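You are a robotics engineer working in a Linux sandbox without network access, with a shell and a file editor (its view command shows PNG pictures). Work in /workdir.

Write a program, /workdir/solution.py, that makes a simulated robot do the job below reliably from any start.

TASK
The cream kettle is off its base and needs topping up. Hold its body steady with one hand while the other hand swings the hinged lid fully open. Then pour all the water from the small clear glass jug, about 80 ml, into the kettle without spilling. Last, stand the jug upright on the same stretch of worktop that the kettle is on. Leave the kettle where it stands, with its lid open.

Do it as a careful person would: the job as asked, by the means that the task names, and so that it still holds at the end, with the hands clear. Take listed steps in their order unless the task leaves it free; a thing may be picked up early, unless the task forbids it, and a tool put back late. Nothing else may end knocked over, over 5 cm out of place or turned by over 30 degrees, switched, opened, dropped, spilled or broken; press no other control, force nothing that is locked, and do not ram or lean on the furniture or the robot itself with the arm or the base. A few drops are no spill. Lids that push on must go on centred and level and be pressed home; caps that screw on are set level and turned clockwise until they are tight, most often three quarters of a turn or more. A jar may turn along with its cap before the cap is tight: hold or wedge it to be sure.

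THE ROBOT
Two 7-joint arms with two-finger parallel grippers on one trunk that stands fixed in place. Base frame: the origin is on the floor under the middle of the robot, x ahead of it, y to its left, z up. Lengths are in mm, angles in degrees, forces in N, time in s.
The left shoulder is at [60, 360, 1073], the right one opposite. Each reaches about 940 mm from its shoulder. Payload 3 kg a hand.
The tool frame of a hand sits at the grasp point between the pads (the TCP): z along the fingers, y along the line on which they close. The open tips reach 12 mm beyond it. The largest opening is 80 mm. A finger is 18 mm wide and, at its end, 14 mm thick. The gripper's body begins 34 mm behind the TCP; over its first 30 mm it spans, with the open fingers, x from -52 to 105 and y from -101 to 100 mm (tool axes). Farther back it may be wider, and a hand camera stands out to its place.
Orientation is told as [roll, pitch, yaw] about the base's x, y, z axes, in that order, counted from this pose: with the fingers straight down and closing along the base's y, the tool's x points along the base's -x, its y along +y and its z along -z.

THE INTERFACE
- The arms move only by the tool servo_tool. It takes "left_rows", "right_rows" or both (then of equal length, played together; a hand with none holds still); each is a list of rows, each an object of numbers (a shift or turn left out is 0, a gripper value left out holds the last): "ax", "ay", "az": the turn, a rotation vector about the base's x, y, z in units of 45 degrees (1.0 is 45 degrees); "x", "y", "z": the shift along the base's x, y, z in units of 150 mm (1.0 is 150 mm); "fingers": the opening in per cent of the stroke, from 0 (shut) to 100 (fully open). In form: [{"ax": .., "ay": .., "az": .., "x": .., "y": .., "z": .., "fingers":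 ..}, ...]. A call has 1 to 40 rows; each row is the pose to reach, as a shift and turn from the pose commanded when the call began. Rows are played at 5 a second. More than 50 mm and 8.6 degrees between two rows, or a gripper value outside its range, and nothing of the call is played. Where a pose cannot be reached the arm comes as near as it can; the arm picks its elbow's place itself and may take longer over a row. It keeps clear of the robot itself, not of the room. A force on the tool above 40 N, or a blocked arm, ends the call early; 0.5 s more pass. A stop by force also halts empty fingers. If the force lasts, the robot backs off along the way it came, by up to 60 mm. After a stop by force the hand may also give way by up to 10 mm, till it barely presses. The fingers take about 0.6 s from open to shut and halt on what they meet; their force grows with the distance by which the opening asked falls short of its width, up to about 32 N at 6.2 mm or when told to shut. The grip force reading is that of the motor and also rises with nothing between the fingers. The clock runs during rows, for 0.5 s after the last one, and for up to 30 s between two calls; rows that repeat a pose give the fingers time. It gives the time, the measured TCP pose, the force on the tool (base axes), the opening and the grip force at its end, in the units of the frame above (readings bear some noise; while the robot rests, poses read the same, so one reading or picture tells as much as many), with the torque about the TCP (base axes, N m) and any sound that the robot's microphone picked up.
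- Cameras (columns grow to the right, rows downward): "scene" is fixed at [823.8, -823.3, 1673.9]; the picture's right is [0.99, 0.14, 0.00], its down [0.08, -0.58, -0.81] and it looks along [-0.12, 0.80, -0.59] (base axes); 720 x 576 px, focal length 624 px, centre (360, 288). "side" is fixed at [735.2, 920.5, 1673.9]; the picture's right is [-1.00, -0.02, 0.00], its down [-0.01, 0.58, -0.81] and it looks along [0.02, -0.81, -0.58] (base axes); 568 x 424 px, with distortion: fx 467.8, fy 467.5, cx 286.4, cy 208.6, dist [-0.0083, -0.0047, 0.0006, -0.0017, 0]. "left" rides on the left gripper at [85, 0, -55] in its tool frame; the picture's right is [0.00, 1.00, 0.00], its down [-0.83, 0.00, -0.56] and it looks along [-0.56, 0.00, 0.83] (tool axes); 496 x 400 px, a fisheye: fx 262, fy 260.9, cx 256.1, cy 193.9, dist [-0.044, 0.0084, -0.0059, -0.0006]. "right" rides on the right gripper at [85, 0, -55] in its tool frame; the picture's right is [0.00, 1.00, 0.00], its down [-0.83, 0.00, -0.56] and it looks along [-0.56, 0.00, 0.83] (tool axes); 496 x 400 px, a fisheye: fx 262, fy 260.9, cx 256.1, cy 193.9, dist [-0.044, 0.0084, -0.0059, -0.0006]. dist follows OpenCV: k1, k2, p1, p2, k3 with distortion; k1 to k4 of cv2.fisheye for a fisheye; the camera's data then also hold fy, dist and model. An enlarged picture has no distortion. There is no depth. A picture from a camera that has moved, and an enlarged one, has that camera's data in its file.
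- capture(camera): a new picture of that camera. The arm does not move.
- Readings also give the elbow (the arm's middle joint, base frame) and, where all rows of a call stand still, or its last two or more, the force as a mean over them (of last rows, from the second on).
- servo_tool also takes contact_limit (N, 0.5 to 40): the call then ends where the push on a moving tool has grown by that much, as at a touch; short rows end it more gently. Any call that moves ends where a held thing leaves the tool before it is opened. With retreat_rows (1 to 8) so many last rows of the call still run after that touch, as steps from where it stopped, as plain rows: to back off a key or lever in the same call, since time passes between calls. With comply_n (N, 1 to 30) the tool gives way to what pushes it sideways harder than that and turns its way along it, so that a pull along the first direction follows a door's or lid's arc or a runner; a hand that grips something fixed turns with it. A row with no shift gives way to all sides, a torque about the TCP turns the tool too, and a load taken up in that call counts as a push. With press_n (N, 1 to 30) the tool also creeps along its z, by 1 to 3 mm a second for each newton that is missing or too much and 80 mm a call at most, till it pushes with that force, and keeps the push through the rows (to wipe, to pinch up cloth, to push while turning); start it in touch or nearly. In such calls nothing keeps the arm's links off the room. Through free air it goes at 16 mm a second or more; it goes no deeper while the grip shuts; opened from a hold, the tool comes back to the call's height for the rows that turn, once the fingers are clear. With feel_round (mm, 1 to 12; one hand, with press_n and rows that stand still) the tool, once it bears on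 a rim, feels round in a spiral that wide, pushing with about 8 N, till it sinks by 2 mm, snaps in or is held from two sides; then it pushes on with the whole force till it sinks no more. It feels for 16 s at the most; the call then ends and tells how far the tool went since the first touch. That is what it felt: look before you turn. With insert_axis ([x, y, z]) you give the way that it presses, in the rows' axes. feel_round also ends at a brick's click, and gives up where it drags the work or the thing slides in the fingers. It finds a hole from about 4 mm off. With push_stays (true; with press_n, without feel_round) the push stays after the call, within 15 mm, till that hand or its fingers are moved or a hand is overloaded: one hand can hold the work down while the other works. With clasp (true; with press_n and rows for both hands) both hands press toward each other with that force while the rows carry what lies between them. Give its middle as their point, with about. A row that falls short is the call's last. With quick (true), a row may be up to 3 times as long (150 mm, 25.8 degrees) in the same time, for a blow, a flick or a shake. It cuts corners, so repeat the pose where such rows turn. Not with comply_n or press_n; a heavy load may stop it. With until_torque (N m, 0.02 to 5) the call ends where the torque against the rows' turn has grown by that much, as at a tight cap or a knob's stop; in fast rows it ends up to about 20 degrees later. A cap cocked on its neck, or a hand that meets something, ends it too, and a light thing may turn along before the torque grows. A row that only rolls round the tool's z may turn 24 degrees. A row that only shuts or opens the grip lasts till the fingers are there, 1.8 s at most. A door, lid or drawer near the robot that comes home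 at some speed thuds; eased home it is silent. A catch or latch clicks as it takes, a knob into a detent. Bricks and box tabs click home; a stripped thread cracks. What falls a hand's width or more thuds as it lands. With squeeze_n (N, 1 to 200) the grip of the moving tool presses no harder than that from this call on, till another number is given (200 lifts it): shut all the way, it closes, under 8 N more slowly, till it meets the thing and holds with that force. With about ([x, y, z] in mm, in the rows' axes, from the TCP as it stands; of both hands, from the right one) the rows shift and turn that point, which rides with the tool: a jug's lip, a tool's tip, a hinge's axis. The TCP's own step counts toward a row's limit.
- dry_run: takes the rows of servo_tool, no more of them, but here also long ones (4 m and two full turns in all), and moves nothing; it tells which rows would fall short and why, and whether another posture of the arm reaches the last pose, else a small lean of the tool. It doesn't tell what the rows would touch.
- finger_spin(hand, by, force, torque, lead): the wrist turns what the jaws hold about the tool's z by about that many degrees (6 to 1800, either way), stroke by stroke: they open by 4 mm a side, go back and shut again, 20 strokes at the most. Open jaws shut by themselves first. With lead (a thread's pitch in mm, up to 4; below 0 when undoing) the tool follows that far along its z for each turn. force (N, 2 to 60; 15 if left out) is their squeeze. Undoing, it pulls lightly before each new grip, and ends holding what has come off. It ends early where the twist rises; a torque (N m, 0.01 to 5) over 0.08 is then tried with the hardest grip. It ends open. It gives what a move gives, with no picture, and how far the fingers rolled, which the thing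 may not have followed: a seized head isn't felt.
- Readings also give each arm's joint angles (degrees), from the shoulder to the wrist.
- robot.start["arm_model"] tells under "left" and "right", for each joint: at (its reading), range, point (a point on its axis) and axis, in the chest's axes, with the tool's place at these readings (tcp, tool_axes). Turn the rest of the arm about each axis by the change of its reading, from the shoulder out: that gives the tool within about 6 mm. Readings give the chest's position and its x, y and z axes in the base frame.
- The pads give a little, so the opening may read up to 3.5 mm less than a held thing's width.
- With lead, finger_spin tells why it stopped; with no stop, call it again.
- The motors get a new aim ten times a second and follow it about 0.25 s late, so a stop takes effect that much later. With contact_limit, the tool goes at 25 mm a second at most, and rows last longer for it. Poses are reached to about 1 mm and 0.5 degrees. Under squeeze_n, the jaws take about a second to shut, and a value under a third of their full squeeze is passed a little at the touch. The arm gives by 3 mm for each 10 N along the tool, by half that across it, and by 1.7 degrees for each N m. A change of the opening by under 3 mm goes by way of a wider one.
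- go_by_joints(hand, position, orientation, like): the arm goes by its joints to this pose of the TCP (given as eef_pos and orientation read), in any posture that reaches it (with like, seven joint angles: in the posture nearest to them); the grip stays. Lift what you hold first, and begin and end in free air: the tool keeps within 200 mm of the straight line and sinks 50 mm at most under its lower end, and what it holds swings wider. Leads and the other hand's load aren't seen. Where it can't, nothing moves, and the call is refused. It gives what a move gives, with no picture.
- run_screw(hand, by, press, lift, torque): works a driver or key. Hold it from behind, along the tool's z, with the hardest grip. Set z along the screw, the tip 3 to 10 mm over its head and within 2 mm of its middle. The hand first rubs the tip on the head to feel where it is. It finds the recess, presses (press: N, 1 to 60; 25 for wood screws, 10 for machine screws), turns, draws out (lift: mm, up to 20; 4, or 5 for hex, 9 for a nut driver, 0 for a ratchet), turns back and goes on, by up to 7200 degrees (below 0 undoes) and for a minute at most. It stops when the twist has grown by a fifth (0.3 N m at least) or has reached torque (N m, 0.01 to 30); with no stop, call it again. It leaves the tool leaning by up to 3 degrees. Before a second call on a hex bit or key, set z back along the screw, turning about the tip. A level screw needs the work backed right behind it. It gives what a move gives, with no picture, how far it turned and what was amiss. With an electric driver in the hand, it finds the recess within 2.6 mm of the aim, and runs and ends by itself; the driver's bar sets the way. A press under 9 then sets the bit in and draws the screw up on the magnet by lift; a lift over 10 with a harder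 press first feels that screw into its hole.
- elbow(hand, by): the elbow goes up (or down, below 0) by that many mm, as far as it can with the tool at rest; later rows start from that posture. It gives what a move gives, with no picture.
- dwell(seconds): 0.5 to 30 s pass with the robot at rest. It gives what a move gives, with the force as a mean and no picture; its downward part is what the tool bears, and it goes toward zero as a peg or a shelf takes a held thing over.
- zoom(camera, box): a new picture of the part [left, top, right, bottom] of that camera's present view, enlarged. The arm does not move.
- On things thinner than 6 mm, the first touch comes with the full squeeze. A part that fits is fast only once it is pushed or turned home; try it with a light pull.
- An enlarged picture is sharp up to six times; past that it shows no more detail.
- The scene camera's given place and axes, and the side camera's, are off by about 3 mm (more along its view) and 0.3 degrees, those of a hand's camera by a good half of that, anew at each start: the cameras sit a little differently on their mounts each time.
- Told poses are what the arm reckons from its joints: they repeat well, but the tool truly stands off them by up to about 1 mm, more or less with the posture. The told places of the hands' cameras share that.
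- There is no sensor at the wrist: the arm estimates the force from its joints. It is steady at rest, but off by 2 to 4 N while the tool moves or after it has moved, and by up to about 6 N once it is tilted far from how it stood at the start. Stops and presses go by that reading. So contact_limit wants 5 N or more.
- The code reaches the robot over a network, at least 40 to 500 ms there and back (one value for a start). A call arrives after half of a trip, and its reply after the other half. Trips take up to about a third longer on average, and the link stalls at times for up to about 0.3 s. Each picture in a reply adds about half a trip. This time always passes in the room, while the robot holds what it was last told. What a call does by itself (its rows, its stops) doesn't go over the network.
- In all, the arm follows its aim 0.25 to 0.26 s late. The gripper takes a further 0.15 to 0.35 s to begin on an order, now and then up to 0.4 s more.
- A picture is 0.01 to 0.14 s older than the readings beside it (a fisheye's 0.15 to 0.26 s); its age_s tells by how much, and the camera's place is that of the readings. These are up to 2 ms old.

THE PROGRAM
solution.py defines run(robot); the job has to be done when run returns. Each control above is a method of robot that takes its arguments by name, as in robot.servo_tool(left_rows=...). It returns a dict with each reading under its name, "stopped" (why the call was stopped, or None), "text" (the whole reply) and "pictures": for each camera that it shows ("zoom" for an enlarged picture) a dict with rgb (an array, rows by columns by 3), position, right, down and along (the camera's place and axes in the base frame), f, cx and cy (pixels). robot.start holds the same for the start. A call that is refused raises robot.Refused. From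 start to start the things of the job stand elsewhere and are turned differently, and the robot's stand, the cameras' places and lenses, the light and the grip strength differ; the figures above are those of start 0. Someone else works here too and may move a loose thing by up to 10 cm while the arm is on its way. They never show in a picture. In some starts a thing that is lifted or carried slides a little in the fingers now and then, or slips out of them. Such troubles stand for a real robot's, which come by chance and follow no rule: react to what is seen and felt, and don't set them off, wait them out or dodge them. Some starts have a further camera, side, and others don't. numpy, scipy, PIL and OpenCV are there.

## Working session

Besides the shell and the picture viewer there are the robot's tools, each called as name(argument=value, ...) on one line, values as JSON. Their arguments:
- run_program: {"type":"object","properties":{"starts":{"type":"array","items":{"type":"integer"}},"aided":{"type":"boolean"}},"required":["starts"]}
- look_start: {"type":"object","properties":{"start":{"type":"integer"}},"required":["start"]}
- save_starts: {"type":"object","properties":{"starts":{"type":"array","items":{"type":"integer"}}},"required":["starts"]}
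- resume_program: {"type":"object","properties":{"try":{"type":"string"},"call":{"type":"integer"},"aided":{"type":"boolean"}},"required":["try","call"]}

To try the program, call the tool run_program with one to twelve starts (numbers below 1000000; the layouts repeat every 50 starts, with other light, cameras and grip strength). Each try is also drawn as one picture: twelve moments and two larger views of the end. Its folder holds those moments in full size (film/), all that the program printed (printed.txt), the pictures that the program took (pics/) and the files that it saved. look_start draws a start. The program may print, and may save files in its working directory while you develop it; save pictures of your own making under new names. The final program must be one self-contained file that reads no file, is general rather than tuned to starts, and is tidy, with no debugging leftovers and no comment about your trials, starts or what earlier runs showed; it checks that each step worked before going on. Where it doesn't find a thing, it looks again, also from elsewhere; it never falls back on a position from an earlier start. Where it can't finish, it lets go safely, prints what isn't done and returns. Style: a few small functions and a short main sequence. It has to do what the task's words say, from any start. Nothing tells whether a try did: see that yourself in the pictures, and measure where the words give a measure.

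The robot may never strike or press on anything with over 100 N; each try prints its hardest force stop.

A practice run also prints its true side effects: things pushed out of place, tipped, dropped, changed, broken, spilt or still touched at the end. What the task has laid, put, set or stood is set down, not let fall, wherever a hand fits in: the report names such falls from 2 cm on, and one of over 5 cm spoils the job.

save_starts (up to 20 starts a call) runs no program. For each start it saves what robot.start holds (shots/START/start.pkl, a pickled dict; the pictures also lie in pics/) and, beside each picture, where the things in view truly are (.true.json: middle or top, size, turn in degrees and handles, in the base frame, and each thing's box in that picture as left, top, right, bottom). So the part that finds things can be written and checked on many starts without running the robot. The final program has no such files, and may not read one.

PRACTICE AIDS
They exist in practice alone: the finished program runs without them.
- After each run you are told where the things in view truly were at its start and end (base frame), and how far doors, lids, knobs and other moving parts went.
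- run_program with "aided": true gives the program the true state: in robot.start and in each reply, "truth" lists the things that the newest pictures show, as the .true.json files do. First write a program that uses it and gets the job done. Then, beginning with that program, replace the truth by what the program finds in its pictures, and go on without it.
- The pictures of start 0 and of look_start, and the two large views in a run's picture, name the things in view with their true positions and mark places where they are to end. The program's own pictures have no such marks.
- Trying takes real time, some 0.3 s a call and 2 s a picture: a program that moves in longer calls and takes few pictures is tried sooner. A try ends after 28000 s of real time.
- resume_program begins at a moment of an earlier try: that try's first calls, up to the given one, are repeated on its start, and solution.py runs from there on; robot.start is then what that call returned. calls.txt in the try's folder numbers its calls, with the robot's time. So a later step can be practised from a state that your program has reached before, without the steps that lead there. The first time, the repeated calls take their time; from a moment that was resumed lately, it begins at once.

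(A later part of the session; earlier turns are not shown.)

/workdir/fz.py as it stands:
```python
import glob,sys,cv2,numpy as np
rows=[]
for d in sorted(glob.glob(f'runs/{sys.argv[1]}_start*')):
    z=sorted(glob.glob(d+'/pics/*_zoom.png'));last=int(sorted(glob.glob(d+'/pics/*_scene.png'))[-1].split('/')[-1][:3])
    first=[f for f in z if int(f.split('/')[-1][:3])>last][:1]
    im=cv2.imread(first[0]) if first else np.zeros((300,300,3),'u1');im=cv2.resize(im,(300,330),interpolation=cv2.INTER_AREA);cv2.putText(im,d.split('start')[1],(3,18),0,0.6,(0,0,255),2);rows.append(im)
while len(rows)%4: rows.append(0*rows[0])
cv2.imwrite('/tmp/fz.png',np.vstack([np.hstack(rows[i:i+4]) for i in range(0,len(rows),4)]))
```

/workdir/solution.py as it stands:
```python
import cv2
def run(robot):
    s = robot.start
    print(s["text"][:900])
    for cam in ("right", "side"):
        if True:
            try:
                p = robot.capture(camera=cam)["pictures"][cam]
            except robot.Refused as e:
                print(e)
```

```bash
cd /workdir && cp good_053.py solution.py && cmp solution.py runs/054_start748/solution.py && echo "identical to the program that ran" && python -c "import solution; print(solution.run)" && grep -nE "open\(|np\.load|pickle|imread|imwrite|truth" solution.py; python fz.py 054; cat runs/053_*/printed.txt runs/054_*/printed.txt | sort | uniq -c
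```

```text
identical to the program that ran
<function run at 0x7f5bffdb6e80>
     23 Done.
      1 Not done: pouring the water, standing the jug down.
      4 Setback: the jug isn't seen standing.
      3 Setback: the jug slipped as it was lifted.
      1 Setback: the right arm was stopped on its way.
```

View /tmp/fz.png

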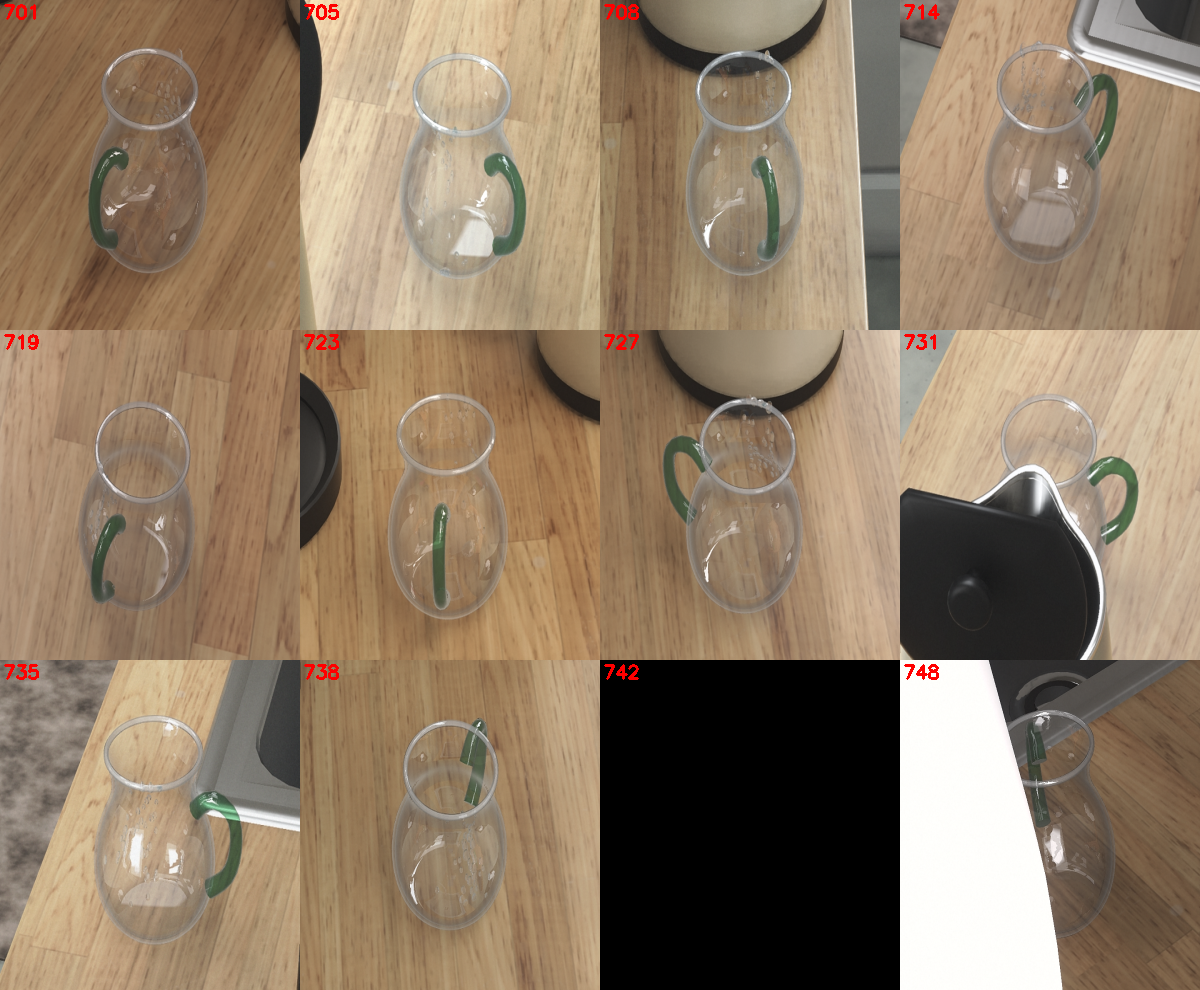

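```bash
cd /workdir && python - <<'EOF'
import glob, cv2, numpy as np
fs = sorted(glob.glob('runs/054_start731/pics/*zoom*.png'))
print(fs)
tiles = []
for f in fs:
    im = cv2.resize(cv2.imread(f), (330, 360))
    cv2.putText(im, f.split('/')[-1], (4, 18), 0, 0.6, (0, 0, 255), 2)
    tiles.append(im)
cv2.imwrite('/tmp/z731.png', np.hstack(tiles))
EOF
```

```text
['runs/054_start731/pics/059_zoom.png', 'runs/054_start731/pics/114_zoom.png', 'runs/054_start731/pics/116_zoom.png', 'runs/054_start731/pics/117_zoom.png', 'runs/054_start731/pics/118_zoom.png']
```

View /tmp/z731.png

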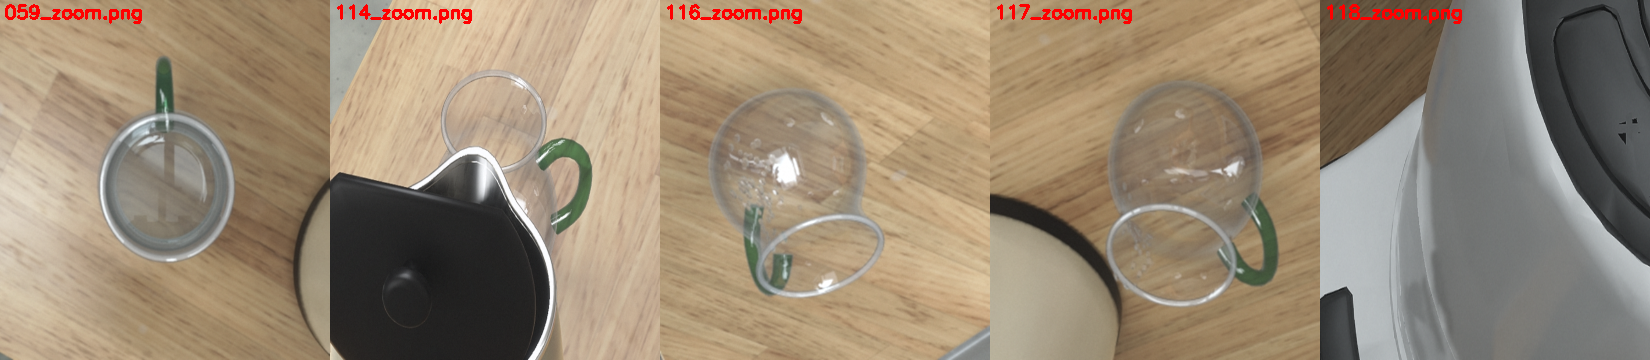

